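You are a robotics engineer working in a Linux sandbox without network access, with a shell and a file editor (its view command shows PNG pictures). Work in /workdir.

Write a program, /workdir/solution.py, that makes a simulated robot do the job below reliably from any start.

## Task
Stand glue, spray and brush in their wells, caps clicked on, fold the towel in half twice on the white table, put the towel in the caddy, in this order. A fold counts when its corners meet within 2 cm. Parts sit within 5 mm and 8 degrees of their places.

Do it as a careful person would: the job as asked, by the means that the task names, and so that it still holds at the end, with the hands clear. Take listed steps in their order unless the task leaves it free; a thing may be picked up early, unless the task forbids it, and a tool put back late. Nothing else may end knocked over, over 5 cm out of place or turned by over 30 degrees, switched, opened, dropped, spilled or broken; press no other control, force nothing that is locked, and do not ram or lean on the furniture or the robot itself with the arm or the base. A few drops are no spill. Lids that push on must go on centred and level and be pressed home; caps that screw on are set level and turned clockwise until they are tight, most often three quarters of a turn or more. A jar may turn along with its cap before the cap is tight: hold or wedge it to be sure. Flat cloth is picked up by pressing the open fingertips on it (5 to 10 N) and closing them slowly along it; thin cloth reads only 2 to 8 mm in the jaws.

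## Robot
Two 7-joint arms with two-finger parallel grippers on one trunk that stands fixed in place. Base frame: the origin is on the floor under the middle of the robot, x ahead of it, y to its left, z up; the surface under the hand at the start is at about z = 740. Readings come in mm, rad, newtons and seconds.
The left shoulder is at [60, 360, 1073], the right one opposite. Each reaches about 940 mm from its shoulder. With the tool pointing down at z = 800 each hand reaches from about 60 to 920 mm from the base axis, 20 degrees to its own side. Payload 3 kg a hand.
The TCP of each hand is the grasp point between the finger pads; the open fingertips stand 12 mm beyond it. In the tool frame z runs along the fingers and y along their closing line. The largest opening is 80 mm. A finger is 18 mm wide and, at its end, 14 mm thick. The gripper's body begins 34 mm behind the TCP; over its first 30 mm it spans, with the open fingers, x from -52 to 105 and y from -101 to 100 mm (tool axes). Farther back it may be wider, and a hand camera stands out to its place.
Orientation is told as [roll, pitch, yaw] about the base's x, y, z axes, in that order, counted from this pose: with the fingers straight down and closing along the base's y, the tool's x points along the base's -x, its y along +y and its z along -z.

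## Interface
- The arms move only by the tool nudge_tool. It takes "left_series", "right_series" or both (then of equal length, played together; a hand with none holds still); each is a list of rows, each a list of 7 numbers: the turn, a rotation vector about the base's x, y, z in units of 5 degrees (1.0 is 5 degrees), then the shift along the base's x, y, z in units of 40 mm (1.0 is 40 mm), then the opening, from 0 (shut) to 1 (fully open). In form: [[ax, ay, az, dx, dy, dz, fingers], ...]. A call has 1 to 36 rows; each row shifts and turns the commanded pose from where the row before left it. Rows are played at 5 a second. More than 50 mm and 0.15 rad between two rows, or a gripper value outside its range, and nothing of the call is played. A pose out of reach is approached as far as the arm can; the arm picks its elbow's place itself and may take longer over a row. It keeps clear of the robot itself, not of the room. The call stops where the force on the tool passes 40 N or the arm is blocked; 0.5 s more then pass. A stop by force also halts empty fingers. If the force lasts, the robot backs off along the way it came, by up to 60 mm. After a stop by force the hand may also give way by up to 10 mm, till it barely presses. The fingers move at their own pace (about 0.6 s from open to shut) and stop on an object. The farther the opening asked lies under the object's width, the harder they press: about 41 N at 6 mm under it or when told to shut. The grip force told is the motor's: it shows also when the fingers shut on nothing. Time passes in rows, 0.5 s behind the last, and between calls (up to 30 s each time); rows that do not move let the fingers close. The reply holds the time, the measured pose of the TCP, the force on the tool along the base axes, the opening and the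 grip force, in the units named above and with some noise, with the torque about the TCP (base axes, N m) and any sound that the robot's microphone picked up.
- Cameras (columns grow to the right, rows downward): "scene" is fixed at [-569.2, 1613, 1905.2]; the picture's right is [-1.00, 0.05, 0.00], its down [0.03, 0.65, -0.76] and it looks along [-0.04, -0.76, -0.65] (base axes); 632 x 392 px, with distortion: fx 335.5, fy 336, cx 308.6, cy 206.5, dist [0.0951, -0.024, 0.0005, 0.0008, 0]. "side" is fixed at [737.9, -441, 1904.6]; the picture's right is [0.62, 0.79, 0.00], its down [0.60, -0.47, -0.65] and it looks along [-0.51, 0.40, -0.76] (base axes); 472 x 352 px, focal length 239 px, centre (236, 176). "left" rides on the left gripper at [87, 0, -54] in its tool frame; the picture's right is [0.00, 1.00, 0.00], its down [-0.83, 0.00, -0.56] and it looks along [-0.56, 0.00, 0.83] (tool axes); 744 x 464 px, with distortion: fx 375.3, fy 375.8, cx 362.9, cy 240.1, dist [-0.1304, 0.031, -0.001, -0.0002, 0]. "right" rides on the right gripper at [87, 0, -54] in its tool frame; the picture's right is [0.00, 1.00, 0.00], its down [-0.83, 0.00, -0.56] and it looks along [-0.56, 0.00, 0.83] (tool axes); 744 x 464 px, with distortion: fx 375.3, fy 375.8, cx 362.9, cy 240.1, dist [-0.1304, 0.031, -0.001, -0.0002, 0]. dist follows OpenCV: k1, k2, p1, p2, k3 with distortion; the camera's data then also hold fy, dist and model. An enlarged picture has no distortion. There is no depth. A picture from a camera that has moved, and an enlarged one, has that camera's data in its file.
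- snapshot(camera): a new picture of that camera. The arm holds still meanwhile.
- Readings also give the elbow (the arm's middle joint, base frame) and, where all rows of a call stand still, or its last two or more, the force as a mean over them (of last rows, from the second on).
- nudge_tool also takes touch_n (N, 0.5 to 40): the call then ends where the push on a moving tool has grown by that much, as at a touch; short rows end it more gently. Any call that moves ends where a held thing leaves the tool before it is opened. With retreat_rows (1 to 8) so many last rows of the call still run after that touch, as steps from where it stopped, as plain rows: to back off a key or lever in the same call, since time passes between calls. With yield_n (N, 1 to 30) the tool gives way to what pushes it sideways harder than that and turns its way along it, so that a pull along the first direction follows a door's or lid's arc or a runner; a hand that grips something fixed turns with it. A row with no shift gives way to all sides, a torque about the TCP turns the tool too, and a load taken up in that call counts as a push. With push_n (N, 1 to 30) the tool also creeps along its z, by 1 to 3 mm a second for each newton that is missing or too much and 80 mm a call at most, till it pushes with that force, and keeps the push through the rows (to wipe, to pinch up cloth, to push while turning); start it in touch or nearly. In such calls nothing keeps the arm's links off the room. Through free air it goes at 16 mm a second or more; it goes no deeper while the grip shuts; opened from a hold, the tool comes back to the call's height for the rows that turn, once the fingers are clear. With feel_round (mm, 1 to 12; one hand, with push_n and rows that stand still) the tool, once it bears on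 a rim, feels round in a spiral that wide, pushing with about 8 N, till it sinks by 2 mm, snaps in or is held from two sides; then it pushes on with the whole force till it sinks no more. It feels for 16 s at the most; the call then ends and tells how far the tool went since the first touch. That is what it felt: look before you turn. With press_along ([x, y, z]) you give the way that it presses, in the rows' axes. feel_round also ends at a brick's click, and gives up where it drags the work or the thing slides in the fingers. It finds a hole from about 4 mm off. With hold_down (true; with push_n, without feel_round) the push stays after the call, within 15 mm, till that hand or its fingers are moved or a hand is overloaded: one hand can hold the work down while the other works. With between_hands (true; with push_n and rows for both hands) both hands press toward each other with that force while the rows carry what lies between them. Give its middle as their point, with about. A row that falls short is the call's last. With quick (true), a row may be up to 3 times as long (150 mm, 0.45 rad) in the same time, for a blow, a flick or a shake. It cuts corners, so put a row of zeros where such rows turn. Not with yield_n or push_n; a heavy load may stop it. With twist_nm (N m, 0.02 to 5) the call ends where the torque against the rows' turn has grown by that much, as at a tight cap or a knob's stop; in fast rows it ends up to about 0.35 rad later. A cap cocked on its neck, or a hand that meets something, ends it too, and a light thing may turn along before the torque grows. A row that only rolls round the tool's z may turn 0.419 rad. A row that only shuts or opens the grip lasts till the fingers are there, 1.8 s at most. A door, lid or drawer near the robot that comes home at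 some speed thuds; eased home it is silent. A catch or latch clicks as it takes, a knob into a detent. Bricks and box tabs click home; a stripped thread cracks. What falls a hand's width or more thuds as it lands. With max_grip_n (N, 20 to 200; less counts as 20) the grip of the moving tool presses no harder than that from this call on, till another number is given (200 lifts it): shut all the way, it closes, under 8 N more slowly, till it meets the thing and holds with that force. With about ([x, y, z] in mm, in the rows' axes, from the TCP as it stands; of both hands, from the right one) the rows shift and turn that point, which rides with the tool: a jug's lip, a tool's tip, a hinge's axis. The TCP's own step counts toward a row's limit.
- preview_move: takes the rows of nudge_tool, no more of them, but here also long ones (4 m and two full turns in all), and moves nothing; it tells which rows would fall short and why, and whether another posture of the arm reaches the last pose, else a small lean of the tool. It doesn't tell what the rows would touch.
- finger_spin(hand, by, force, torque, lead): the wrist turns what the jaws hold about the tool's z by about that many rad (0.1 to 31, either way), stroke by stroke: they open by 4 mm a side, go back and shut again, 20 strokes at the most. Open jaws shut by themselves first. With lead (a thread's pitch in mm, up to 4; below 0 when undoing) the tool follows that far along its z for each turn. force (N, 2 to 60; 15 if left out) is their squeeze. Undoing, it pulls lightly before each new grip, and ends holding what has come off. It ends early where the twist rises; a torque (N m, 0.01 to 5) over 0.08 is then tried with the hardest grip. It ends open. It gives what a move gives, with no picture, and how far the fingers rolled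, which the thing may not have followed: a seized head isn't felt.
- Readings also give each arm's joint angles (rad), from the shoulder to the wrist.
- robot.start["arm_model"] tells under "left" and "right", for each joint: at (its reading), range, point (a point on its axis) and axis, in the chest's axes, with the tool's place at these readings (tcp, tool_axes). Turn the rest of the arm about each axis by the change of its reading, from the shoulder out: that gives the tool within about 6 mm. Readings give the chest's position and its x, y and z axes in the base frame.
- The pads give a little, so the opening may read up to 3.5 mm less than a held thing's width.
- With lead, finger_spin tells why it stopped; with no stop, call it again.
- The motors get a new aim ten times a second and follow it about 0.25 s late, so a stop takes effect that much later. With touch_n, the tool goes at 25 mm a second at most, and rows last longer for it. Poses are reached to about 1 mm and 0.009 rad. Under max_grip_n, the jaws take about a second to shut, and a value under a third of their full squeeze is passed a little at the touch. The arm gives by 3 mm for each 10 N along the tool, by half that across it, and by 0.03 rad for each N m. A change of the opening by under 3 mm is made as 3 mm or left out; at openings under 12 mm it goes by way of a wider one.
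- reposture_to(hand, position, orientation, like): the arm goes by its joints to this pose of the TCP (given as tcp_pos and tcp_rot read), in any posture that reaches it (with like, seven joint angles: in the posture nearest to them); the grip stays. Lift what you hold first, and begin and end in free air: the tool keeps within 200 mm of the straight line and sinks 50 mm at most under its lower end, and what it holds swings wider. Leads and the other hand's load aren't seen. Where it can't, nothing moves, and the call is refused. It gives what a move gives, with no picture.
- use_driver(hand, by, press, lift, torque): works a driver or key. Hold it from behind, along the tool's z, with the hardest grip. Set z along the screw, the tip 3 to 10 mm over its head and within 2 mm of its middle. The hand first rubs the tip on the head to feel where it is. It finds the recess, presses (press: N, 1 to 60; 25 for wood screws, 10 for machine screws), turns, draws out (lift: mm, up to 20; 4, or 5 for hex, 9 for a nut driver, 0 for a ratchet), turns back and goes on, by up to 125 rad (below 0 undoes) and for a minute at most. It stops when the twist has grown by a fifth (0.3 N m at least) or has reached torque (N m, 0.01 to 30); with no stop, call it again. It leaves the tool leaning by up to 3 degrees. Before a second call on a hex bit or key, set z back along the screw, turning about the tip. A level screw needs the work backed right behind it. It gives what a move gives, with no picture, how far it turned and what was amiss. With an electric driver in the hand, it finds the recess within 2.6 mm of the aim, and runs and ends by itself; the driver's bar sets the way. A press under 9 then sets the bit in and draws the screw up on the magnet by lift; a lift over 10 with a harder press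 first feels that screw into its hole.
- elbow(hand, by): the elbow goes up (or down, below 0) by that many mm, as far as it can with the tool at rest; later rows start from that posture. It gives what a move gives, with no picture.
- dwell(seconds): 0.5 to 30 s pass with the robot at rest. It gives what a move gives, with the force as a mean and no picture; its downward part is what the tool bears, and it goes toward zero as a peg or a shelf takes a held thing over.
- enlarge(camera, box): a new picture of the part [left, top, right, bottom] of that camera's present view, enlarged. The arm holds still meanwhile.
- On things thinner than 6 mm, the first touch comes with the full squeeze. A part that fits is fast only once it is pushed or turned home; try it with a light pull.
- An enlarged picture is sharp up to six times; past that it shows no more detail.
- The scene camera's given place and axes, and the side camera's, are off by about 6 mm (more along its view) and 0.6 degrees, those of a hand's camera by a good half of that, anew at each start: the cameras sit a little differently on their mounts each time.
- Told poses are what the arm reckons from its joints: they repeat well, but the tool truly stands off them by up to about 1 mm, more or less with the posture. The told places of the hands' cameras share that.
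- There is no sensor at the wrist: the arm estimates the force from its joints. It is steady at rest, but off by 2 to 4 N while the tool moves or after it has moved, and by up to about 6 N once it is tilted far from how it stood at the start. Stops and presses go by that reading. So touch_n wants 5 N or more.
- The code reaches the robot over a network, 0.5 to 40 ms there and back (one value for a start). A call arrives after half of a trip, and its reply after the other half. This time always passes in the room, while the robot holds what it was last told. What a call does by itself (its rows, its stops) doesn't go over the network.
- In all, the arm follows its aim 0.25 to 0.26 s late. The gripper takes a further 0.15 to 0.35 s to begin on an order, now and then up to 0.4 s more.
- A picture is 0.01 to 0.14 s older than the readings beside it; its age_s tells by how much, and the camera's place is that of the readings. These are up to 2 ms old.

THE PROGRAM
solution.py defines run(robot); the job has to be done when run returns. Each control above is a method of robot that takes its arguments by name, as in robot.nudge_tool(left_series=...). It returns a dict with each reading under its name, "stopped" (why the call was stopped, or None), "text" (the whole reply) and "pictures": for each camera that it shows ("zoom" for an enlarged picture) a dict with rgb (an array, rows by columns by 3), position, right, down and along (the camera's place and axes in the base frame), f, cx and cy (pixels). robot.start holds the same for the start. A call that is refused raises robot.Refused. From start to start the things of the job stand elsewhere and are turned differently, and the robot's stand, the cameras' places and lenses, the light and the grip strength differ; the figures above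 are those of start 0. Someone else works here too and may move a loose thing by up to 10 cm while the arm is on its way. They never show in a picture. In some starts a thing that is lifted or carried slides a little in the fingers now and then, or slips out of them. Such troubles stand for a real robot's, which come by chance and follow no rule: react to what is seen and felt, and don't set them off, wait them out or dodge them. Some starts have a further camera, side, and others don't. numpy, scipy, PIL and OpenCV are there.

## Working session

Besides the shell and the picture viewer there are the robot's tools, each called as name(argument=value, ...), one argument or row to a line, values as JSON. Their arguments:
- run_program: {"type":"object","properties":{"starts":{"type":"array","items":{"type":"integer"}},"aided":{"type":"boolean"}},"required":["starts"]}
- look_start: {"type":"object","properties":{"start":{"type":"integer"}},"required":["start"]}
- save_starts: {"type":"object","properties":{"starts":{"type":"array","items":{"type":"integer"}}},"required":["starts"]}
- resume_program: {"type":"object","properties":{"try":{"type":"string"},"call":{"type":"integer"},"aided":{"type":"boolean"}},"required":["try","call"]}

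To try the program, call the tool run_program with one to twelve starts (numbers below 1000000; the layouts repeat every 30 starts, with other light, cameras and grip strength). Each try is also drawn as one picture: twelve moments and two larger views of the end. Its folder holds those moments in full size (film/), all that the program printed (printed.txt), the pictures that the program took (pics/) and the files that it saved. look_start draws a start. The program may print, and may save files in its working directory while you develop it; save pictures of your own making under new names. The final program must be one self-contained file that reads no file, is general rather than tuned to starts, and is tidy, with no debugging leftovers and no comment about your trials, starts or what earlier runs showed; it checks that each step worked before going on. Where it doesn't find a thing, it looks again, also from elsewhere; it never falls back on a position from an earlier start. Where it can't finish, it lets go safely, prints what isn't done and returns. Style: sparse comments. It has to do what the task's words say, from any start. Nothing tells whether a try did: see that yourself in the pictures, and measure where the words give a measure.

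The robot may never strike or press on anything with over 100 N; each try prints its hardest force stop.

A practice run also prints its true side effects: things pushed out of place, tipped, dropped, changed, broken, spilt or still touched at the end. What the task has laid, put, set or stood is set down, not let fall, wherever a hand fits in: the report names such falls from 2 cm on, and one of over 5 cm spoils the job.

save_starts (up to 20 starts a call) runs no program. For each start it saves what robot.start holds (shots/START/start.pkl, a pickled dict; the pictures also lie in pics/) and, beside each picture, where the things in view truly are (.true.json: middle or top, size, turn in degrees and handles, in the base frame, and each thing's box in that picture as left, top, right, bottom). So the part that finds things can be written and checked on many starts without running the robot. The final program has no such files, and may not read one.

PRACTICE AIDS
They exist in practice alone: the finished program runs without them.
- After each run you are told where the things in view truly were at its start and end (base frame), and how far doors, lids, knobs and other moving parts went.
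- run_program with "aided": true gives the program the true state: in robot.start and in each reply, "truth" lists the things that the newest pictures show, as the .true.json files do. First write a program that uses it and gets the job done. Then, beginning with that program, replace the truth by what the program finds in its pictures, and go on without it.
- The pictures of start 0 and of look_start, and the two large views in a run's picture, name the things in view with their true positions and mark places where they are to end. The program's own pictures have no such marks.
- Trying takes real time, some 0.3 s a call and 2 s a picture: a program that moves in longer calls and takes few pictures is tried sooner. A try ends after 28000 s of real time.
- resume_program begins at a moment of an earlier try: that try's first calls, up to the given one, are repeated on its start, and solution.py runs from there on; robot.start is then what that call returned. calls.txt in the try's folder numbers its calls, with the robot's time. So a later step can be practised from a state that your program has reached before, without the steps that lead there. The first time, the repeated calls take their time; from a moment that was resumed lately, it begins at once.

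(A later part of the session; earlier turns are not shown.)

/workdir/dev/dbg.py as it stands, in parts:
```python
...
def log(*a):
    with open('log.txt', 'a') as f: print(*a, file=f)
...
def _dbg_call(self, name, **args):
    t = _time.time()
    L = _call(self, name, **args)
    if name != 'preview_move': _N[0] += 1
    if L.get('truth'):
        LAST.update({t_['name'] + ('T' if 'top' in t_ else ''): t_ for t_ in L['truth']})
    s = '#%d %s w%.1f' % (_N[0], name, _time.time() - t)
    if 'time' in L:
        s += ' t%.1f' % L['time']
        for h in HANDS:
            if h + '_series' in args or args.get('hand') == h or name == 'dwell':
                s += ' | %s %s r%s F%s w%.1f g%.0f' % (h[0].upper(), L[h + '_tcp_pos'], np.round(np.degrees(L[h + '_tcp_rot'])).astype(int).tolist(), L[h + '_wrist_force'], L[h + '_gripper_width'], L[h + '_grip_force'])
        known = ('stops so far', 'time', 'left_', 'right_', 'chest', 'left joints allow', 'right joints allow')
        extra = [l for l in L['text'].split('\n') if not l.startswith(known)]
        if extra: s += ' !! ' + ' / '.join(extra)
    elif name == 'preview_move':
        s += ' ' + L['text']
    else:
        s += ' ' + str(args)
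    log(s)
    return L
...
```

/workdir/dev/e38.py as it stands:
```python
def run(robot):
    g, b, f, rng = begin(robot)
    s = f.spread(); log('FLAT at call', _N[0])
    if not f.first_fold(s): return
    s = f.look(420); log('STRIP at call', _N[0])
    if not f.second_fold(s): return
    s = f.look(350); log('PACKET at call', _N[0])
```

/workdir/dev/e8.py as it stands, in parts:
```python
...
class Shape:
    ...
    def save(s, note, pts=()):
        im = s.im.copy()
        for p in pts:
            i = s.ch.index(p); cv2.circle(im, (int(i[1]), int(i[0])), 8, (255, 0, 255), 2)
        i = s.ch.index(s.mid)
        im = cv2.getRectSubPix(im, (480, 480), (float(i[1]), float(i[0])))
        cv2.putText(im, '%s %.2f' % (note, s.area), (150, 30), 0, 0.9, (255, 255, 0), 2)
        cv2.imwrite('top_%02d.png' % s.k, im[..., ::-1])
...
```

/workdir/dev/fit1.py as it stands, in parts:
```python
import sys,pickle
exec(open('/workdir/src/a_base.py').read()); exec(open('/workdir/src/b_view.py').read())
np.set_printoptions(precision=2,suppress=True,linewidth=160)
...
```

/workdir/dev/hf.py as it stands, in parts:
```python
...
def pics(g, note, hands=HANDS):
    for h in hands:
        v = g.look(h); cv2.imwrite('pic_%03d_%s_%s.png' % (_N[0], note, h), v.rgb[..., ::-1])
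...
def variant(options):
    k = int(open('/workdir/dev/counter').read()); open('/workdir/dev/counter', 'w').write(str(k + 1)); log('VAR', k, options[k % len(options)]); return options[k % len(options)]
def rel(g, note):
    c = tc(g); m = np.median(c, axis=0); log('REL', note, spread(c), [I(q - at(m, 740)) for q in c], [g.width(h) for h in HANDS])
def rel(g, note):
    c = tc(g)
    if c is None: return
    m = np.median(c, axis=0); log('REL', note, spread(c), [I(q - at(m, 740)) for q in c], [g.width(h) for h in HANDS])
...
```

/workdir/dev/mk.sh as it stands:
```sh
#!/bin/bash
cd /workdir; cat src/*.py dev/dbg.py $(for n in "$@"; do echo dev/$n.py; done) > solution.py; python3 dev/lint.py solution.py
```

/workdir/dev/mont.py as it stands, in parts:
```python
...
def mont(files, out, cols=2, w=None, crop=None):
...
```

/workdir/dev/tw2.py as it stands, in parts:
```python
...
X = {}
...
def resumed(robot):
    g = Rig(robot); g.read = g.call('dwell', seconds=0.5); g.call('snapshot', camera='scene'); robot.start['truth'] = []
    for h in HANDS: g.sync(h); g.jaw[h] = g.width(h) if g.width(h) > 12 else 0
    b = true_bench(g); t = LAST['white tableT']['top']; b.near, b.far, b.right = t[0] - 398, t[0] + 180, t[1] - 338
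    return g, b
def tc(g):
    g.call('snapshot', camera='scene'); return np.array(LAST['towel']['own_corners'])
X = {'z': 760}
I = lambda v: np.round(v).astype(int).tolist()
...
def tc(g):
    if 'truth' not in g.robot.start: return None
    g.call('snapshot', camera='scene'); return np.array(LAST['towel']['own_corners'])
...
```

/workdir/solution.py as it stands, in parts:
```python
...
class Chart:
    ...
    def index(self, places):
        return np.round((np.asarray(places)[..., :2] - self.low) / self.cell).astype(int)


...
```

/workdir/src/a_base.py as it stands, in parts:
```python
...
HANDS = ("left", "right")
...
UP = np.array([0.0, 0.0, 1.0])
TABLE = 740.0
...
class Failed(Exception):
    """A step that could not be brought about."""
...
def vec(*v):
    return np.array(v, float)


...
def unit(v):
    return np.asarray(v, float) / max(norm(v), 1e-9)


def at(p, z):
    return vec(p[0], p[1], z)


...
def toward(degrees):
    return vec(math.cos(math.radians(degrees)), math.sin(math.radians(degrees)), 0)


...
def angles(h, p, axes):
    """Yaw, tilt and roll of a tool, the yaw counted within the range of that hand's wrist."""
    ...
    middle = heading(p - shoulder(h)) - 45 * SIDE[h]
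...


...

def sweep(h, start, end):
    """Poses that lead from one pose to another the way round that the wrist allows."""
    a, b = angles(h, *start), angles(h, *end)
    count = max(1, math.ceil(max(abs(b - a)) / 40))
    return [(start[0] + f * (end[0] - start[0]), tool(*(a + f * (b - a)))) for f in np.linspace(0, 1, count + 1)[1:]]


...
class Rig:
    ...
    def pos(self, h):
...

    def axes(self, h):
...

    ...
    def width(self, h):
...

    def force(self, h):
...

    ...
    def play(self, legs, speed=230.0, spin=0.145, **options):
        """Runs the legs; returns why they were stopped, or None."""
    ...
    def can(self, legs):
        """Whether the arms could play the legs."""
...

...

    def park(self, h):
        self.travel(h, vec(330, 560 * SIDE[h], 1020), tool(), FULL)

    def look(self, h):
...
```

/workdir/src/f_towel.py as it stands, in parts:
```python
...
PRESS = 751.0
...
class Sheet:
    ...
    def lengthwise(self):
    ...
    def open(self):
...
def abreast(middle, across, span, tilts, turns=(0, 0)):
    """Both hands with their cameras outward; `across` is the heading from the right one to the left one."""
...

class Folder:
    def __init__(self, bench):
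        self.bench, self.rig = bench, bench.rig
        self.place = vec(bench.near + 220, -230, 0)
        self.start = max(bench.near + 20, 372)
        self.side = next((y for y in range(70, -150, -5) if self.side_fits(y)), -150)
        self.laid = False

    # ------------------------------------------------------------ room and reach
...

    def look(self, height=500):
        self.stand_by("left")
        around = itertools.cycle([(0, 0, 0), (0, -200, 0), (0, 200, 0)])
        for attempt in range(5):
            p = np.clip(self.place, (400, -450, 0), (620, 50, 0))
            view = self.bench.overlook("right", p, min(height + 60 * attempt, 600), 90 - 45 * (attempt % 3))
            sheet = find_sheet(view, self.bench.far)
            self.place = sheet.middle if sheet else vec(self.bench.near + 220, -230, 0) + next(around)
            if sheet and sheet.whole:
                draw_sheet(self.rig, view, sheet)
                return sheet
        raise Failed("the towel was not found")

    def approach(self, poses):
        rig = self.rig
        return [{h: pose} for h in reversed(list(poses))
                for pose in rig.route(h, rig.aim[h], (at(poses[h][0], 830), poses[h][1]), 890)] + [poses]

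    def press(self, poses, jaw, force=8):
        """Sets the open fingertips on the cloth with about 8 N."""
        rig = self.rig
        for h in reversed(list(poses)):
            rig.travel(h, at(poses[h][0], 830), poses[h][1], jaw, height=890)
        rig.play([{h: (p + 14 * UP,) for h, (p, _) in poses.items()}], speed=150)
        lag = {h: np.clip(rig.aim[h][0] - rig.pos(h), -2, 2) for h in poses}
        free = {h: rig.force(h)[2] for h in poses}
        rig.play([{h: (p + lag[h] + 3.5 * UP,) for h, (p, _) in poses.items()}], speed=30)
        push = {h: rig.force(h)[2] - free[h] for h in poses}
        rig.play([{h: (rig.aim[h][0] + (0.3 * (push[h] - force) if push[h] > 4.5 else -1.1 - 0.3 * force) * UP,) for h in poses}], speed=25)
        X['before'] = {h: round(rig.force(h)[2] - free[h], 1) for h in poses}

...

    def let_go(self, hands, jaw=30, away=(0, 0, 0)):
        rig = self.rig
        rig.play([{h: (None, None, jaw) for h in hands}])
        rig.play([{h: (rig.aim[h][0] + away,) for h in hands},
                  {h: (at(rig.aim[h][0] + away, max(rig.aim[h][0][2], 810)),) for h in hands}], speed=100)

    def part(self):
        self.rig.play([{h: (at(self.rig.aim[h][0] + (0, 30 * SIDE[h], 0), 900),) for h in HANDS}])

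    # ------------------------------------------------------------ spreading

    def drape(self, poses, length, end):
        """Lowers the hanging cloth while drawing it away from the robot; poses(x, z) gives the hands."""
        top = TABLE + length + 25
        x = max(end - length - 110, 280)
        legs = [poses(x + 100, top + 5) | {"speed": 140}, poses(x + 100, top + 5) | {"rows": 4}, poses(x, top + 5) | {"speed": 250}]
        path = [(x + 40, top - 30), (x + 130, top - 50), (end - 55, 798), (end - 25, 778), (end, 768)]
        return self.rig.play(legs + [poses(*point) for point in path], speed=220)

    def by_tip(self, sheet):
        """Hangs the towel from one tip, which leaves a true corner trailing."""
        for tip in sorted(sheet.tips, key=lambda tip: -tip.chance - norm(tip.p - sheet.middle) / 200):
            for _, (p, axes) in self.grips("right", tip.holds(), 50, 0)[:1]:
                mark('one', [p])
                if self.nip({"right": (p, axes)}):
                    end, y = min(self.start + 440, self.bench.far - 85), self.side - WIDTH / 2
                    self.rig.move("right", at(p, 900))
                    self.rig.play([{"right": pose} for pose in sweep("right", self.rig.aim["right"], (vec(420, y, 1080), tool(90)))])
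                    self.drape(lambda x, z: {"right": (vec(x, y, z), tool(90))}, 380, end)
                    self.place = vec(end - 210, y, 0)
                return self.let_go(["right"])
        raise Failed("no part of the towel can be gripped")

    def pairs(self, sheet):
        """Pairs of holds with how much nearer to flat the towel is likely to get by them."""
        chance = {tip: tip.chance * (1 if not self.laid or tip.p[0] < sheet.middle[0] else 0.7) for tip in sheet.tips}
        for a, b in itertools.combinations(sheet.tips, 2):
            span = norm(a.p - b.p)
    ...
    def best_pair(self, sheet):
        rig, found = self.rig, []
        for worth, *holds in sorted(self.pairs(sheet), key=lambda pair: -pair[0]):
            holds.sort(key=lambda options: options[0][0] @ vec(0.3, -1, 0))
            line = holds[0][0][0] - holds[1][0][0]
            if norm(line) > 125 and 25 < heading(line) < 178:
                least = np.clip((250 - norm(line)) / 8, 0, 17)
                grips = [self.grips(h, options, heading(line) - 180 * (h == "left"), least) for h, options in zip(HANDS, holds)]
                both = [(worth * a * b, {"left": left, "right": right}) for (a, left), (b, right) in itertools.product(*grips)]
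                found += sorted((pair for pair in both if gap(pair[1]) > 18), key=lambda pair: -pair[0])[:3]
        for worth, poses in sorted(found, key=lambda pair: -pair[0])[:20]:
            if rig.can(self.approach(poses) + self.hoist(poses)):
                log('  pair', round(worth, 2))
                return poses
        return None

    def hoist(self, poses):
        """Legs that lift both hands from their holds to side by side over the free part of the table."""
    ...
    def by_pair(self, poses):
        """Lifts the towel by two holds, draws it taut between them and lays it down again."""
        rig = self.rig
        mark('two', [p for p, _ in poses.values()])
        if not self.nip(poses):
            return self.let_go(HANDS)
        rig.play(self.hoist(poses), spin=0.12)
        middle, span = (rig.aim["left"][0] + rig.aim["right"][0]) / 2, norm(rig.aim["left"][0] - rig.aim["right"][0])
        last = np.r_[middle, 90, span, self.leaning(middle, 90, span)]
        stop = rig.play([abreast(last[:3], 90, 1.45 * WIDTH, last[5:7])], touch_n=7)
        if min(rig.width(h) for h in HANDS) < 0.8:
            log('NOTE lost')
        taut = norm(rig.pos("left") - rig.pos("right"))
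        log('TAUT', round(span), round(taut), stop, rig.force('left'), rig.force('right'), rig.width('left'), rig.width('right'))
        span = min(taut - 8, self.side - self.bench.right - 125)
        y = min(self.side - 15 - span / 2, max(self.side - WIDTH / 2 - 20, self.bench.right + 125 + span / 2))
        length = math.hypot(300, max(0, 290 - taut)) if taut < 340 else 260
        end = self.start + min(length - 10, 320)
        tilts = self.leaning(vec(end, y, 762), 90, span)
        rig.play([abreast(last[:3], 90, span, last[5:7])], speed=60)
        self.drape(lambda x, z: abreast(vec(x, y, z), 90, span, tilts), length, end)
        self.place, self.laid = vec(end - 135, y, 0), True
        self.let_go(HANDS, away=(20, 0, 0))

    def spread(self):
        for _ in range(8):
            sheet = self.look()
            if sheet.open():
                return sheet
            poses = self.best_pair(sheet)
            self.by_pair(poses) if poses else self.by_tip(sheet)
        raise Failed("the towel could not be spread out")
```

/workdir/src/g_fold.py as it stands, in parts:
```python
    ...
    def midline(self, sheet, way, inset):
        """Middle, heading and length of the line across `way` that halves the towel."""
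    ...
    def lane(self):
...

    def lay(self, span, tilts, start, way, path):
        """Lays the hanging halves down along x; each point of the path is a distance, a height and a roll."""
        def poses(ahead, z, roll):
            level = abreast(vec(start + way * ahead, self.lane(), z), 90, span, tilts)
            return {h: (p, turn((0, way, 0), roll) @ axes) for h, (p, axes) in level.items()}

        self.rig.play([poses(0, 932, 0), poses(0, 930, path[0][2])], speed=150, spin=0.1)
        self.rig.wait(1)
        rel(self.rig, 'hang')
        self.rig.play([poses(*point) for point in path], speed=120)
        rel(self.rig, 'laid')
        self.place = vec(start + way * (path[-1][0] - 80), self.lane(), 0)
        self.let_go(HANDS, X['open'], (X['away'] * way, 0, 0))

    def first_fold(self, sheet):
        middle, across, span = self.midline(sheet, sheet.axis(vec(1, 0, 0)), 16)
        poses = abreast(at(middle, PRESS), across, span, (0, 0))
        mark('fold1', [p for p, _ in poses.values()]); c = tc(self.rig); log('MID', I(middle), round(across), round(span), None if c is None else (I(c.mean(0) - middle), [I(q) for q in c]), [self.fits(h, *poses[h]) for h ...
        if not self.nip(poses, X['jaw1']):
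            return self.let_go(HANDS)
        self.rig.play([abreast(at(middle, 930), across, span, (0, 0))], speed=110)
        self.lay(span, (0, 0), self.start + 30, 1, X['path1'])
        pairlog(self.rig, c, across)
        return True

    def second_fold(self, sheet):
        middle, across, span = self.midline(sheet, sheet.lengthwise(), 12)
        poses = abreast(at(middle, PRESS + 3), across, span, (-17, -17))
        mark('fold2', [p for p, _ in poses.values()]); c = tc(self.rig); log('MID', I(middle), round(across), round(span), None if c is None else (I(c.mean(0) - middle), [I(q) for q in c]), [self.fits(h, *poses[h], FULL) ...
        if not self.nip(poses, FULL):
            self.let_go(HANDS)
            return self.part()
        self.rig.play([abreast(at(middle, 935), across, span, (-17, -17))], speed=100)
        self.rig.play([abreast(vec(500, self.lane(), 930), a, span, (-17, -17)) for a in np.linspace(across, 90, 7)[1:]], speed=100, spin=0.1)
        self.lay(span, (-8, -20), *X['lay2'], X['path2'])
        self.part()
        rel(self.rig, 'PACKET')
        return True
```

```bash
cd /workdir; python3 - <<'E'
s=open('src/a_base.py').read()
s=s.replace('''def sweep(h, start, end):
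    """Poses that lead from one pose to another the way round that the wrist allows."""
    a, b = angles(h, *start), angles(h, *end)
    count = max(1, math.ceil(max(abs(b - a)) / 40))
''','''def sweep(h, start, end, count=None):
    """Poses that lead from one pose to another the way round that the wrist allows."""
    a, b = angles(h, *start), angles(h, *end)
    count = count or max(1, math.ceil(max(abs(b - a)) / 40))
''')
s=s.replace('''    def park(self, h):''','''    def glide(self, poses):
        """Legs that take the hands to their poses together, each in a straight line."""
        return [dict(zip(poses, step)) for step in zip(*(sweep(h, self.aim[h], poses[h], 4) for h in poses))]

    def park(self, h):''')
open('src/a_base.py','w').write(s)
s=open('src/f_towel.py').read()
a=s.index('    def approach(self, poses):'); b=s.index('        lag = {h: np.clip')
s=s[:a]+'''    def approach(self, poses):
        return self.rig.glide(raised(poses, 890, 25)) + [raised(poses, 815)]

    def go(self, legs, **options):
        stop = self.rig.play(legs, **options)
        if stop:
            raise Failed(f"the hands were stopped: {stop}")

    def press(self, poses, jaw, force=8):
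        """Sets the open fingertips on the cloth with about 8 N."""
        rig = self.rig
        self.go(self.approach(poses) + [{h: (p + 14 * UP, None, jaw) for h, (p, _) in poses.items()} | {"speed": 100}])
'''+s[b:]
s=s.replace('''class Folder:''','''def raised(poses, z, apart=0.0):
    middle = np.mean([p for p, _ in poses.values()], 0)
    return {h: (at(p + apart * unit(p - middle), z), axes) for h, (p, axes) in poses.items()}


class Folder:''')
a=s.index('    def let_go(self'); b=s.index('    def by_tip(self')
s=s[:a]+'''    def let_go(self, hands, jaw=30, away=(0, 0, 0)):
        rig = self.rig
        rig.play([{h: (None, None, jaw) for h in hands}])
        rig.play([{h: (rig.aim[h][0] + away,) for h in hands},
                  {h: (at(rig.aim[h][0] + away, max(rig.aim[h][0][2], 795)),) for h in hands}], speed=100)

    def part(self):
        """Takes the hands up and apart."""
        rig = self.rig
        if max(rig.aim[h][0][2] for h in HANDS) < 880:
            rig.play([{h: (p + (0, -40 * (h == "right"), 0), axes) for h, (p, axes) in raised(rig.aim, 890, 15).items()}])

    # ------------------------------------------------------------ spreading

    def drape(self, poses, length, end):
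        """Draws the hanging cloth over the table toward the robot, then away from it, and leaves it there."""
        top = TABLE + length + 25
        x = max(end - length - 110, 280)
        self.rig.play([poses(590, top + 5), poses(590, top + 5) | {"rows": 4}, poses(530, top - 35), poses(450, top - 80),
                       poses(375, top - 150), poses(x + 40, top - 40), poses(x, top + 5)], speed=200)
        cz(self.rig, 'back')
        path = [(x + 40, top - 30), (x + 130, top - 50), (end - 55, 798), (end - 25, 778), (end, 768)]
        self.rig.play([poses(*point) for point in path], speed=220)
        self.let_go(poses(0, 0), away=(20, 0, 0))
        cz(self.rig, 'released')
        self.iron(lambda ahead, z: poses(end + 23 + ahead, z))
        cz(self.rig, 'ironed')

    def iron(self, poses):
        """The front fingertip skims the cloth, turns over what is folded back from a crease, and presses it flat."""
        def tip(ahead, z, speed):
            return {h: (p + 5 * (axes[2, 2] + 1) ** 0.5 * UP, axes, 44) for h, (p, axes) in poses(ahead - 36, z).items()} | {"speed": speed}

        self.rig.play([tip(-35, 795, 150), tip(-35, 762, 100), tip(-30, 756.5, 30), tip(-8, 756.5, 40), tip(5, 758, 40),
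                       tip(15, 753, 25), tip(15, 753, 25), tip(15, 815, 120)])

'''+s[b:]
s=s.replace('''                    self.place = vec(end - 210, y, 0)
                return self.let_go(["right"])''','''                    self.place = vec(end - 210, y, 0)
                    return
                return self.let_go(["right"])''')
s=s.replace('''        self.let_go(HANDS, away=(20, 0, 0))

    def spread''','''
    def spread''')
s=s.replace('''    def look(self, height=500):
''','''    def look(self, height=500):
        self.part()
''')
s=s.replace("if rig.can(self.approach(poses) + self.hoist(poses)):","if rig.can(self.approach(poses) + [poses] + self.hoist(poses)):")
open('src/f_towel.py','w').write(s)
s=open('src/g_fold.py').read()
s=s.replace('''            self.let_go(HANDS)
            return self.part()''','''            return self.let_go(HANDS)''').replace("        self.part()\n","")
s=s.replace("def lay(self, span, tilts, start, way, path):","def lay(self, span, tilts, start, way, y, path):")
s=s.replace("vec(start + way * ahead, self.lane(), z)","vec(start + way * ahead, y, z)").replace("self.place = vec(start + way * (path[-1][0] - 80), self.lane(), 0)","self.place = vec(start + way * (path[-1][0] - 80), y, 0)")
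s=s.replace("self.rig.play([poses(0, 932, 0), poses(0, 930, path[0][2])], speed=150, spin=0.1)","self.rig.play([poses(way * (500 - start), 932, path[0][2]), poses(0, 930, path[0][2])], speed=150, spin=0.1)")
s=s.replace("self.start + 30, 1, X['path1']","self.start + 30, 1, self.lane(), X['path1']").replace("*X['lay2'], X['path2']","*X['lay2'], self.side - 90, X['path2']")
s=s.replace("vec(500, self.lane(), 930)","vec(500, self.side - 90, 930)")
open('src/g_fold.py','w').write(s)
s=open('dev/dbg.py').read()
s=s.replace("        if extra: s +=","        if 'out of reach' in L['text']: s += ' elbows %s %s joints %s %s' % (L['left_elbow'], L['right_elbow'], L['left_joint angles'], L['right_joint angles'])\n        if extra: s +=")
open('dev/dbg.py','w').write(s)
E
cat >> dev/hf.py <<'E'
X['lay2'] = (680, -1)
def cz(g, note):
    c = tc(g)
    if c is not None: log('C', note, [I(q - (0, 0, 740)) for q in c], 'R', I(g.pos('right')))
    return c
def pairlog(g, c0, across):
    if c0 is None: return
    c = tc(g); o = np.argsort(-c0 @ toward(across)); w = toward(across - 90)
    log('STRIP top-bottom', [I(c[min(p, key=lambda k: c0[k] @ w)] - c[max(p, key=lambda k: c0[k] @ w)]) for p in (o[:2], o[2:])])
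def run(robot):
    try: main(robot)
    except Exception:
        import traceback; log('CRASH', traceback.format_exc()[-400:].replace('\n', ' | '))
E
sed -i 's/^def run(robot)/def main(robot)/' dev/e38.py
cat > dev/tops2.py <<'E'
import glob,sys
sys.path.insert(0,'/workdir/dev')
from mont import mont
from PIL import Image
run=sys.argv[1]; n=int(sys.argv[2]); fs=[]
Image.new('RGB',(500,500)).save('/tmp/_.jpg')
for s in sys.argv[3:]:
    f=sorted(glob.glob(f'/workdir/runs/{run}_start{s}/top_*.jpg')); fs+=(f+['/tmp/_.jpg']*n)[:n]
mont(fs,'/workdir/view/a.png',n,min(300,1900//n))
E
bash dev/mk.sh tw2 hf e38
```

```text
(no output)
```

run_program(
  starts=[2,4,6,7,12,14],
  aided=true,
)

```text
start 2: the program ran to its end; ended at 200 s after 116 calls; force stops 0; side effects: none; picture: runs/065_start2/film.png
truly, at the start (base frame, mm): glue stick middle [455.0, 82.0, 786.0], turned -133.0 degrees; bed spray middle [538.0, 171.0, 792.0], turned -133.0 degrees; nozzle brush middle [412.0, 208.0, 752.0], turned -43.0 degrees; glue cap middle [495.0, 212.0, 757.0], turned -133.0 degrees; spray cap middle [411.0, 123.0, 760.0], turned -133.0 degrees; towel middle [454.0, -276.0, 763.0], its own corners [[396.0, -277.0, 752.0], [459.0, -368.0, 749.0], [410.0, -301.0, 795.0], [470.0, -143.0, 741.0]], 25% lying open; white table top [646.0, -333.0, 740.0], turned -90.0 degrees; caddy top [457.0, 165.0, 744.0], turned -133.0 degrees; caddy middle [479.0, 144.0, 756.0], turned -133.0 degrees; fan carrier middle [636.0, 489.0, 764.0], turned 0.0 degrees; winder leaflet middle [935.0, -443.0, 873.0], turned -90.0 degrees; box leaflet middle [935.0, 7.0, 873.0], turned -90.0 degrees
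truly, at the end (base frame, mm): glue stick middle [455.0, 82.0, 786.0], turned -133.0 degrees; bed spray middle [538.0, 171.0, 792.0], turned -133.0 degrees; nozzle brush middle [412.0, 208.0, 752.0], turned -43.0 degrees; glue cap middle [495.0, 212.0, 757.0], turned -133.0 degrees; spray cap middle [411.0, 123.0, 760.0], turned -133.0 degrees; towel middle [519.0, -225.0, 746.0], its own corners [[600.0, -154.0, 744.0], [592.0, -160.0, 742.0], [583.0, -145.0, 741.0], [584.0, -159.0, 759.0]], 26% lying open; white table top [646.0, -333.0, 740.0], turned -90.0 degrees; caddy top [457.0, 165.0, 744.0], turned -133.0 degrees; caddy middle [479.0, 144.0, 756.0], turned -133.0 degrees; fan carrier middle [636.0, 489.0, 764.0], turned 0.0 degrees

start 4: the program ran to its end; ended at 161 s after 94 calls; force stops 0; side effects: none; picture: runs/065_start4/film.png
truly, at the start (base frame, mm): glue stick middle [444.0, 26.0, 786.0], turned -97.0 degrees; bed spray middle [459.0, 147.0, 792.0], turned -97.0 degrees; nozzle brush middle [335.0, 102.0, 752.0], turned -7.0 degrees; spray cap middle [384.0, 33.0, 760.0], turned -97.0 degrees; towel middle [459.0, -289.0, 765.0], its own corners [[409.0, -304.0, 744.0], [484.0, -377.0, 757.0], [405.0, -321.0, 810.0], [448.0, -155.0, 741.0]], 23% lying open; white table top [646.0, -333.0, 740.0], turned -90.0 degrees; caddy top [397.0, 94.0, 744.0], turned -97.0 degrees; fan carrier middle [636.0, 489.0, 764.0], turned 0.0 degrees; caddy middle [427.0, 90.0, 756.0], turned -97.0 degrees
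truly, at the end (base frame, mm): glue stick middle [444.0, 26.0, 786.0], turned -97.0 degrees; bed spray middle [459.0, 147.0, 792.0], turned -97.0 degrees; nozzle brush middle [335.0, 102.0, 752.0], turned -7.0 degrees; glue cap middle [400.0, 154.0, 757.0], turned -97.0 degrees; spray cap middle [384.0, 33.0, 760.0], turned -97.0 degrees; towel middle [623.0, -249.0, 750.0], its own corners [[666.0, -173.0, 742.0], [666.0, -176.0, 741.0], [651.0, -168.0, 741.0], [660.0, -171.0, 748.0]], 17% lying open; white table top [646.0, -333.0, 740.0], turned -90.0 degrees; caddy top [397.0, 94.0, 744.0], turned -97.0 degrees; caddy middle [427.0, 90.0, 756.0], turned -97.0 degrees; fan carrier middle [636.0, 489.0, 764.0], turned 0.0 degrees

start 6: the program ran to its end; ended at 303 s after 171 calls; force stops 0; side effects: none; picture: runs/065_start6/film.png
truly, at the start (base frame, mm): glue stick middle [499.0, 169.0, 786.0], turned 84.0 degrees; bed spray middle [487.0, 48.0, 792.0], turned 84.0 degrees; nozzle brush middle [610.0, 95.0, 752.0], turned 174.0 degrees; glue cap middle [547.0, 42.0, 757.0], turned 84.0 degrees; spray cap middle [559.0, 163.0, 760.0], turned 84.0 degrees; towel middle [477.0, -239.0, 763.0], its own corners [[431.0, -235.0, 741.0], [445.0, -327.0, 760.0], [438.0, -352.0, 768.0], [549.0, -146.0, 741.0]], 23% lying open; white table top [696.0, -283.0, 740.0], turned -90.0 degrees; caddy top [548.0, 102.0, 744.0], turned 84.0 degrees; caddy middle [518.0, 105.0, 756.0], turned 84.0 degrees; fan carrier middle [686.0, 539.0, 764.0], turned 0.0 degrees
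truly, at the end (base frame, mm): glue stick middle [499.0, 169.0, 786.0], turned 84.0 degrees; bed spray middle [487.0, 48.0, 792.0], turned 84.0 degrees; nozzle brush middle [610.0, 95.0, 752.0], turned 174.0 degrees; glue cap middle [547.0, 42.0, 757.0], turned 84.0 degrees; spray cap middle [559.0, 163.0, 760.0], turned 84.0 degrees; towel middle [554.0, -254.0, 742.0], its own corners [[694.0, -423.0, 741.0], [415.0, -379.0, 741.0], [417.0, -80.0, 743.0], [727.0, -121.0, 744.0]], 96% lying open; white table top [696.0, -283.0, 740.0], turned -90.0 degrees; caddy top [548.0, 102.0, 744.0], turned 84.0 degrees; winder leaflet middle [985.0, -393.0, 873.0], turned -90.0 degrees; caddy middle [518.0, 105.0, 756.0], turned 84.0 degrees; folded teal t-shirt middle [519.0, -737.0, 750.0], turned -91.0 degrees; folded teal t-shirt middle [511.0, -741.0, 771.0], turned -89.0 degrees; teal t-shirt middle [800.0, -752.0, 775.0], its own corners (two of the hem, then the upper outer ends) [[824.0, -812.0, 741.0], [777.0, -762.0, 741.0], [810.0, -645.0, 741.0], [839.0, -728.0, 741.0]], the middle of its top edge [822.0, -736.0, 816.0], 17% lying open; box leaflet middle [985.0, 57.0, 873.0], turned -90.0 degrees

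start 7: the program ran to its end; ended at 163 s after 95 calls; force stops 0; side effects: none; picture: runs/065_start7/film.png
truly, at the start (base frame, mm): glue stick middle [396.0, 247.0, 786.0], turned 165.0 degrees; bed spray middle [513.0, 215.0, 792.0], turned 165.0 degrees; nozzle brush middle [487.0, 345.0, 752.0], turned -105.0 degrees; glue cap middle [529.0, 273.0, 757.0], turned 165.0 degrees; spray cap middle [411.0, 305.0, 760.0], turned 165.0 degrees; towel middle [466.0, -181.0, 764.0], its own corners [[390.0, -194.0, 743.0], [476.0, -263.0, 741.0], [424.0, -212.0, 795.0], [479.0, -82.0, 741.0]], 23% lying open; white table top [646.0, -183.0, 740.0], turned -90.0 degrees; caddy top [470.0, 284.0, 744.0], turned 165.0 degrees; caddy middle [462.0, 255.0, 756.0], turned 165.0 degrees
truly, at the end (base frame, mm): glue stick middle [396.0, 247.0, 786.0], turned 165.0 degrees; bed spray middle [513.0, 215.0, 792.0], turned 165.0 degrees; nozzle brush middle [487.0, 345.0, 752.0], turned -105.0 degrees; glue cap middle [529.0, 273.0, 757.0], turned 165.0 degrees; spray cap middle [411.0, 305.0, 760.0], turned 165.0 degrees; towel middle [519.0, -110.0, 746.0], its own corners [[585.0, -31.0, 741.0], [605.0, -51.0, 741.0], [614.0, -59.0, 741.0], [596.0, -42.0, 743.0]], 27% lying open; white table top [646.0, -183.0, 740.0], turned -90.0 degrees; caddy top [470.0, 284.0, 744.0], turned 165.0 degrees; caddy middle [462.0, 255.0, 756.0], turned 165.0 degrees

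start 12: the program ran to its end; ended at 285 s after 163 calls; force stops 0; side effects: none; picture: runs/065_start12/film.png
truly, at the start (base frame, mm): glue stick middle [477.0, 154.0, 786.0], turned -128.0 degrees; bed spray middle [551.0, 250.0, 792.0], turned -128.0 degrees; nozzle brush middle [422.0, 275.0, 752.0], turned -38.0 degrees; glue cap middle [504.0, 287.0, 757.0], turned -128.0 degrees; spray cap middle [429.0, 190.0, 760.0], turned -128.0 degrees; towel middle [514.0, -253.0, 767.0], its own corners [[471.0, -273.0, 744.0], [550.0, -341.0, 757.0], [459.0, -308.0, 757.0], [521.0, -135.0, 741.0]], 19% lying open; white table top [696.0, -283.0, 740.0], turned -90.0 degrees; caddy top [471.0, 236.0, 744.0], turned -128.0 degrees; caddy middle [495.0, 218.0, 756.0], turned -128.0 degrees; box leaflet middle [985.0, 57.0, 873.0], turned -90.0 degrees; winder leaflet middle [985.0, -393.0, 873.0], turned -90.0 degrees
truly, at the end (base frame, mm): glue stick middle [477.0, 154.0, 786.0], turned -128.0 degrees; bed spray middle [551.0, 250.0, 792.0], turned -128.0 degrees; nozzle brush middle [422.0, 275.0, 752.0], turned -38.0 degrees; glue cap middle [504.0, 287.0, 757.0], turned -128.0 degrees; spray cap middle [429.0, 190.0, 760.0], turned -128.0 degrees; towel middle [522.0, -144.0, 745.0], its own corners [[583.0, -65.0, 741.0], [595.0, -72.0, 743.0], [597.0, -70.0, 741.0], [610.0, -84.0, 746.0]], 26% lying open; white table top [696.0, -283.0, 740.0], turned -90.0 degrees; caddy top [471.0, 236.0, 744.0], turned -128.0 degrees; caddy middle [495.0, 218.0, 756.0], turned -128.0 degrees; fan carrier middle [686.0, 539.0, 764.0], turned 0.0 degrees

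start 14: the program ran to its end; ended at 194 s after 118 calls; force stops 0; side effects: none; picture: runs/065_start14/film.png
truly, at the start (base frame, mm): glue stick middle [600.0, 228.0, 786.0], turned 69.0 degrees; bed spray middle [556.0, 114.0, 792.0], turned 69.0 degrees; nozzle brush middle [688.0, 127.0, 752.0], turned 159.0 degrees; glue cap middle [612.0, 93.0, 757.0], turned 69.0 degrees; spray cap middle [656.0, 206.0, 760.0], turned 69.0 degrees; towel middle [466.0, -280.0, 767.0], its own corners [[411.0, -286.0, 742.0], [461.0, -381.0, 743.0], [428.0, -291.0, 805.0], [494.0, -153.0, 741.0]], 22% lying open; white table top [646.0, -233.0, 740.0], turned -90.0 degrees; caddy top [629.0, 150.0, 744.0], turned 69.0 degrees; caddy middle [601.0, 161.0, 756.0], turned 69.0 degrees; winder leaflet middle [935.0, -343.0, 873.0], turned -90.0 degrees; fan carrier middle [636.0, 589.0, 764.0], turned 0.0 degrees; box leaflet middle [935.0, 107.0, 873.0], turned -90.0 degrees
truly, at the end (base frame, mm): glue stick middle [600.0, 228.0, 786.0], turned 69.0 degrees; bed spray middle [556.0, 114.0, 792.0], turned 69.0 degrees; nozzle brush middle [688.0, 127.0, 752.0], turned 159.0 degrees; glue cap middle [612.0, 93.0, 757.0], turned 69.0 degrees; spray cap middle [656.0, 206.0, 760.0], turned 69.0 degrees; towel middle [524.0, -124.0, 745.0], its own corners [[618.0, -70.0, 741.0], [592.0, -46.0, 743.0], [592.0, -44.0, 741.0], [597.0, -49.0, 744.0]], 27% lying open; white table top [646.0, -233.0, 740.0], turned -90.0 degrees; caddy top [629.0, 150.0, 744.0], turned 69.0 degrees; caddy middle [601.0, 161.0, 756.0], turned 69.0 degrees; fan carrier middle [636.0, 589.0, 764.0], turned 0.0 degrees
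```

```bash
cd /workdir; for s in 2 4 6 7 12 14; do echo "== $s"; sed -n '/FLAT at/,$p' runs/065_start$s/log.txt | grep -h "FLAT\|MID\|STRIP\|REL\|NIP" | cut -c1-170 | grep -v "REL laid"; grep -h "out of reach\|CRASH" runs/065_start$s/log.txt | grep -v preview| cut -c1-420 | head -3; done; python3 dev/tops2.py 065 8 2 4 6 7 12 14
```

```text
== 2
FLAT at call 72
MID [554, -311, 0] 85 281 ([0, -5, 748], [[723, -171, 746], [693, -482, 750], [381, -455, 742], [419, -156, 755]]) [True, True]
NIP {'l': 6.3, 'r': 6.0} [(2.6, 25.0), (2.6, 24.7)]
REL hang spread 317 / 317 [[9, 165, 33], [14, -152, 38], [-12, -151, 36], [-9, 151, 39]] [2.6, 2.6]
STRIP top-bottom [[3, -14, 15], [-4, 0, 2]]
STRIP at call 92
MID [570, -318, 0] 180 134 ([-76, -3, 745], [[496, -159, 741], [492, -476, 741], [488, -476, 743], [499, -173, 756]]) [False, True]
NIP {'l': 6.0, 'r': 6.1} [(4.5, 25.1), (3.8, 24.9)]
REL hang spread 39 / 45 [[8, 0, 50], [-8, -12, 44], [-16, 8, 50], [22, 0, 73]] [4.5, 3.8]
REL PACKET spread 19 / 23 [[12, 2, 4], [4, -4, 2], [-5, 12, 1], [-4, -2, 19]] [30.4, 30.1]
== 4
FLAT at call 51
MID [543, -335, 0] 92 276 ([1, 2, 742], [[696, -172, 741], [706, -483, 741], [390, -493, 741], [382, -183, 744]]) [True, True]
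NIP {'l': 6.7, 'r': 4.6} [(2.4, 40.9), (2.4, 41.1)]
REL hang spread 316 / 316 [[2, 159, 35], [6, -155, 34], [-6, -157, 36], [-2, 155, 36]] [2.4, 2.4]
STRIP top-bottom [[-5, -5, 4], [-2, -2, 2]]
STRIP at call 71
MID [569, -322, 0] 180 132 ([-77, 1, 742], [[495, -161, 741], [493, -476, 741], [491, -478, 743], [490, -166, 745]]) [False, True]
NIP {'l': 5.6, 'r': 4.8} [(4.0, 41.1), (4.0, 11.6)]
REL hang spread 26 / 28 [[4, -2, 52], [-4, -3, 51], [-12, 2, 54], [14, 5, 64]] [4.0, 4.0]
REL PACKET spread 17 / 17 [[3, -1, 2], [3, -4, 1], [-12, 4, 1], [-3, 1, 8]] [30.0, 30.0]
#83 nudge_tool w7.6 t150.2 | L [602.2, -169.9, 851.5] r[45, -6, -96] F[2.2, -3.0, -2.4] w4.0 g41 | R [609.9, -301.6, 857.4] r[-46, -14, 104] F[-1.3, 3.7, 1.0] w4.0 g11 elbows [287.1, 189.9, 1235.0] [267.1, -527.1, 1263.0] joints [0.564, 0.803, 0.272, 1.604, -1.613, 0.532, 0.452] [2.204, -0.787, -2.18, 2.543, 0.073, -0.572, -2.15] !! right hand out of reach, approached as far as the arm can: row 6 (row 6: joint 6 at i
#86 nudge_tool w0.8 t152.0 | L [592.2, -169.3, 852.0] r[45, -6, -96] F[4.0, -1.0, -1.5] w30.0 g0 | R [605.2, -302.1, 859.6] r[-46, -14, 104] F[-2.1, 0.0, 0.0] w30.0 g0 elbows [283.0, 189.9, 1241.2] [264.1, -527.8, 1264.9] joints [0.571, 0.784, 0.272, 1.635, -1.627, 0.538, 0.48] [2.194, -0.778, -2.171, 2.56, 0.072, -0.578, -2.145] !! right hand out of reach, approached as far as the arm can: row 1 (row 1: joint 6 at i
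== 6
CRASH Traceback (most recent call last): |   File "solution.py", line 1340, in run |     try: main(robot) |          ~~~~^^^^^^^ |   File "solution.py", line 1345, in mai
CRASH Traceback (most recent call last): |   File "solution.py", line 1340, in run |     try: main(robot) |          ~~~~^^^^^^^ |   File "solution.py", line 1345, in main |     s = f.spread(); log('FLAT at call', _N[0]) |   File "solution.py", line 1133, in spread |     raise Failed("the towel could not be spread out") | <run_path>.Failed: the towel could not be spread out | 
== 7
FLAT at call 51
MID [556, -216, 0] 94 277 ([-1, 5, 743], [[411, -382, 741], [724, -348, 741], [697, -45, 750], [385, -72, 741]]) [True, True]
NIP {'l': 7.6, 'r': 8.3} [(2.3, 36.5), (2.3, 36.4)]
REL hang spread 318 / 318 [[-17, -157, 34], [12, -153, 35], [5, 160, 36], [-5, 153, 33]] [2.3, 2.3]
STRIP top-bottom [[-4, -5, 0], [-2, -7, 2]]
STRIP at call 71
MID [571, -201, 0] 179 132 ([-79, 4, 742], [[490, -357, 743], [492, -350, 741], [495, -37, 741], [491, -42, 741]]) [True, True]
NIP {'l': 6.4, 'r': 2.7} [(4.1, 7.0), (3.2, 13.1)]
REL hang spread 40 / 42 [[-16, 21, 51], [2, -3, 35], [-2, -16, 36], [4, 3, 58]] [3.9, 3.2]
REL PACKET spread 40 / 40 [[-16, 16, 1], [4, -4, 1], [14, -12, 1], [-4, 4, 3]] [29.9, 30.1]
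== 12
FLAT at call 117
MID [545, -240, 0] 89 283 ([-2, -1, 746], [[385, -393, 743], [388, -85, 741], [702, -88, 750], [696, -398, 751]]) [True, True]
NIP {'l': 4.8, 'r': 7.9} [(2.6, 11.4), (2.2, 41.2)]
REL hang spread 312 / 312 [[-22, -152, 36], [-2, 152, 38], [4, 159, 37], [2, -153, 39]] [2.6, 2.2]
STRIP top-bottom [[-4, -1, 0], [-6, 2, -1]]
STRIP at call 137
MID [569, -237, 0] 180 132 ([-76, -1, 742], [[491, -393, 743], [490, -82, 741], [494, -81, 741], [497, -395, 744]]) [True, True]
NIP {'l': 6.8, 'r': 4.2} [(4.2, 13.0), (4.5, 11.2)]
REL hang spread 17 / 33 [[-5, 4, 52], [7, 0, 67], [0, 0, 58], [0, -12, 37]] [4.2, 4.2]
REL PACKET spread 33 / 33 [[-13, 6, 1], [-1, -1, 3], [1, 1, 1], [14, -13, 6]] [29.4, 30.4]
== 14
FLAT at call 72
MID [541, -217, 0] 90 282 ([-1, 3, 744], [[695, -57, 751], [700, -370, 741], [383, -373, 741], [382, -57, 741]]) [True, True]
NIP {'l': 6.2, 'r': 8.8} [(2.6, 25.2), (2.6, 24.8)]
REL hang spread 318 / 318 [[4, 158, 38], [0, -156, 37], [0, -160, 38], [-4, 156, 36]] [2.3, 2.6]
STRIP top-bottom [[-3, -1, 0], [-53, -34, 0]]
STRIP at call 92
MID [572, -217, 0] 181 129 ([-64, 11, 741], [[493, -56, 741], [551, -339, 741], [498, -373, 741], [490, -57, 741]]) [True, True]
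NIP {'l': 5.0, 'r': 1.8} [(12.5, 24.2), (4.1, 8.8)]
REL hang spread 33 / 43 [[-6, -26, 34], [6, 0, 57], [-15, 2, 50], [14, 0, 62]] [4.9, 4.1]
REL PACKET spread 37 / 37 [[24, -22, 1], [-2, 2, 3], [-2, 4, 1], [2, -2, 4]] [29.6, 30.2]
```

View /workdir/view/a.png

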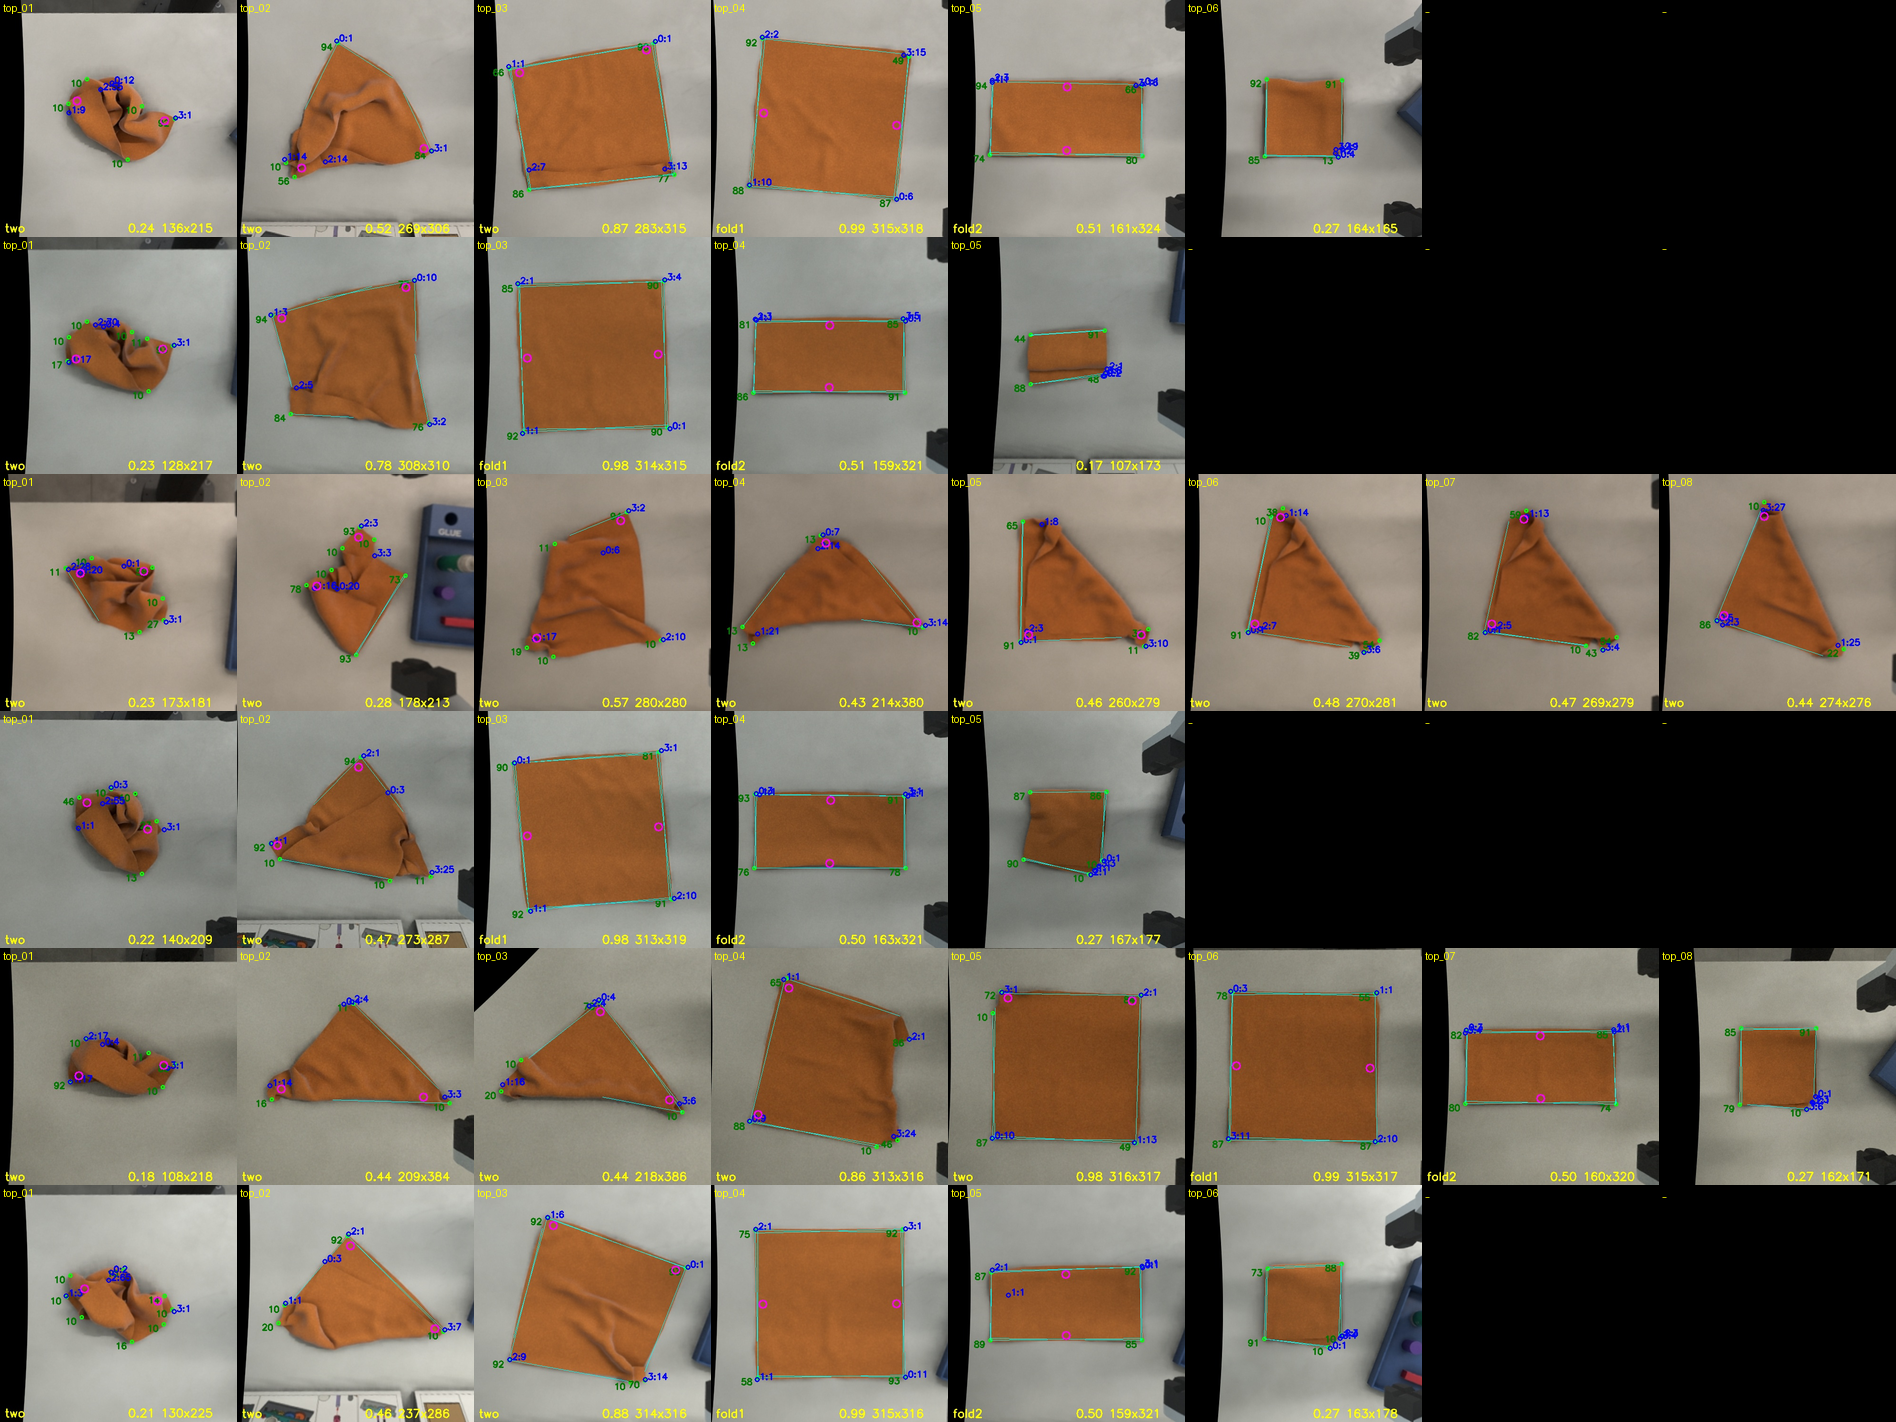

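```bash
cd /workdir; cat > dev/e40.py <<'E'
V = [dict(il=26, ir=14, F=8), dict(il=26, ir=14, F=8), dict(il=26, ir=14, F=14), dict(il=26, ir=14, F=14), dict(il=36, ir=24, F=10), dict(il=36, ir=24, F=10)]
def press2(f, poses, jaw, force):
    g = f.rig; f.go(f.approach(poses) + [{h: (p + 14 * UP, None, jaw) for h, (p, _) in poses.items()} | {"speed": 100}])
    lag = {h: np.clip(g.aim[h][0] - g.pos(h), -2, 2) for h in poses}; free = {h: g.force(h)[2] for h in poses}
    g.play([{h: (p + lag[h] + 3.5 * UP,) for h, (p, _) in poses.items()}], speed=30)
    for k in range(3):
        push = {h: g.force(h)[2] - free[h] for h in poses}; log('PUSH', {h: (round(v, 1), g.pos(h)[2]) for h, v in push.items()})
        if all(abs(v - force) < 1.5 for v in push.values()): break
        g.play([{h: (g.aim[h][0] + 0.33 * (push[h] - force) * UP,) for h in poses}], speed=25)
def take(g, c0, note):
    c = tc(g); m = c0[:, 1].mean(); o = sorted(range(4), key=lambda k: (c0[k, 1] > m, c0[k, 0]))
    log('TAKE', note, 'R(out,in) L(out,in)', [I([c[k, 0] - c0[k, 0], (c[k, 1] - c0[k, 1]) * np.sign(m - c0[k, 1]), c[k, 2] - 740]) for k in o], [g.width(h) for h in HANDS], [round(g.force(h)[2]) for h in HANDS])
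def main(robot):
    v = variant(V); g, b = resumed(robot); f = Folder(b); c0 = tc(g); f.place = c0.mean(0) + (78, 0, 0)
    s = f.look(420); mid, across, span = f.midline(s, s.lengthwise(), 0)
    mid = mid + toward(across) * (v['ir'] - v['il']) / 2; span -= v['il'] + v['ir']; t = (-17, -17) if span > 110 else (-19, -19)
    press2(f, abreast(at(mid, PRESS + 3), across, span, t), 80, v['F'])
    g.play([{h: (None, None, 0) for h in HANDS}], max_grip_n=40); take(g, c0, 'shut')
    g.play([{h: (g.aim[h][0] + 3 * UP, None, 0) for h in HANDS}, {**{h: () for h in HANDS}, "rows": 2}], max_grip_n=200); take(g, c0, 'hard')
    pics(g, 'bite', ['left'])
    g.play([abreast(at(mid, 935), across, span, t)], speed=100); take(g, c0, 'hang'); pics(g, 'hang', ['left'])
    y = f.side - 90
    g.play([abreast(vec(500, y, 930), a, span, t) for a in np.linspace(across, 90, 7)[1:]], speed=100, spin=0.1)
    f.lay(span, (-12, -20) if span > 110 else t, 330, 1, y, X['path2']); rel(g, 'PACKET'); f.look(350)
E
bash dev/mk.sh tw2 hf e40; echo 0 > dev/counter
```

```text
(no output)
```

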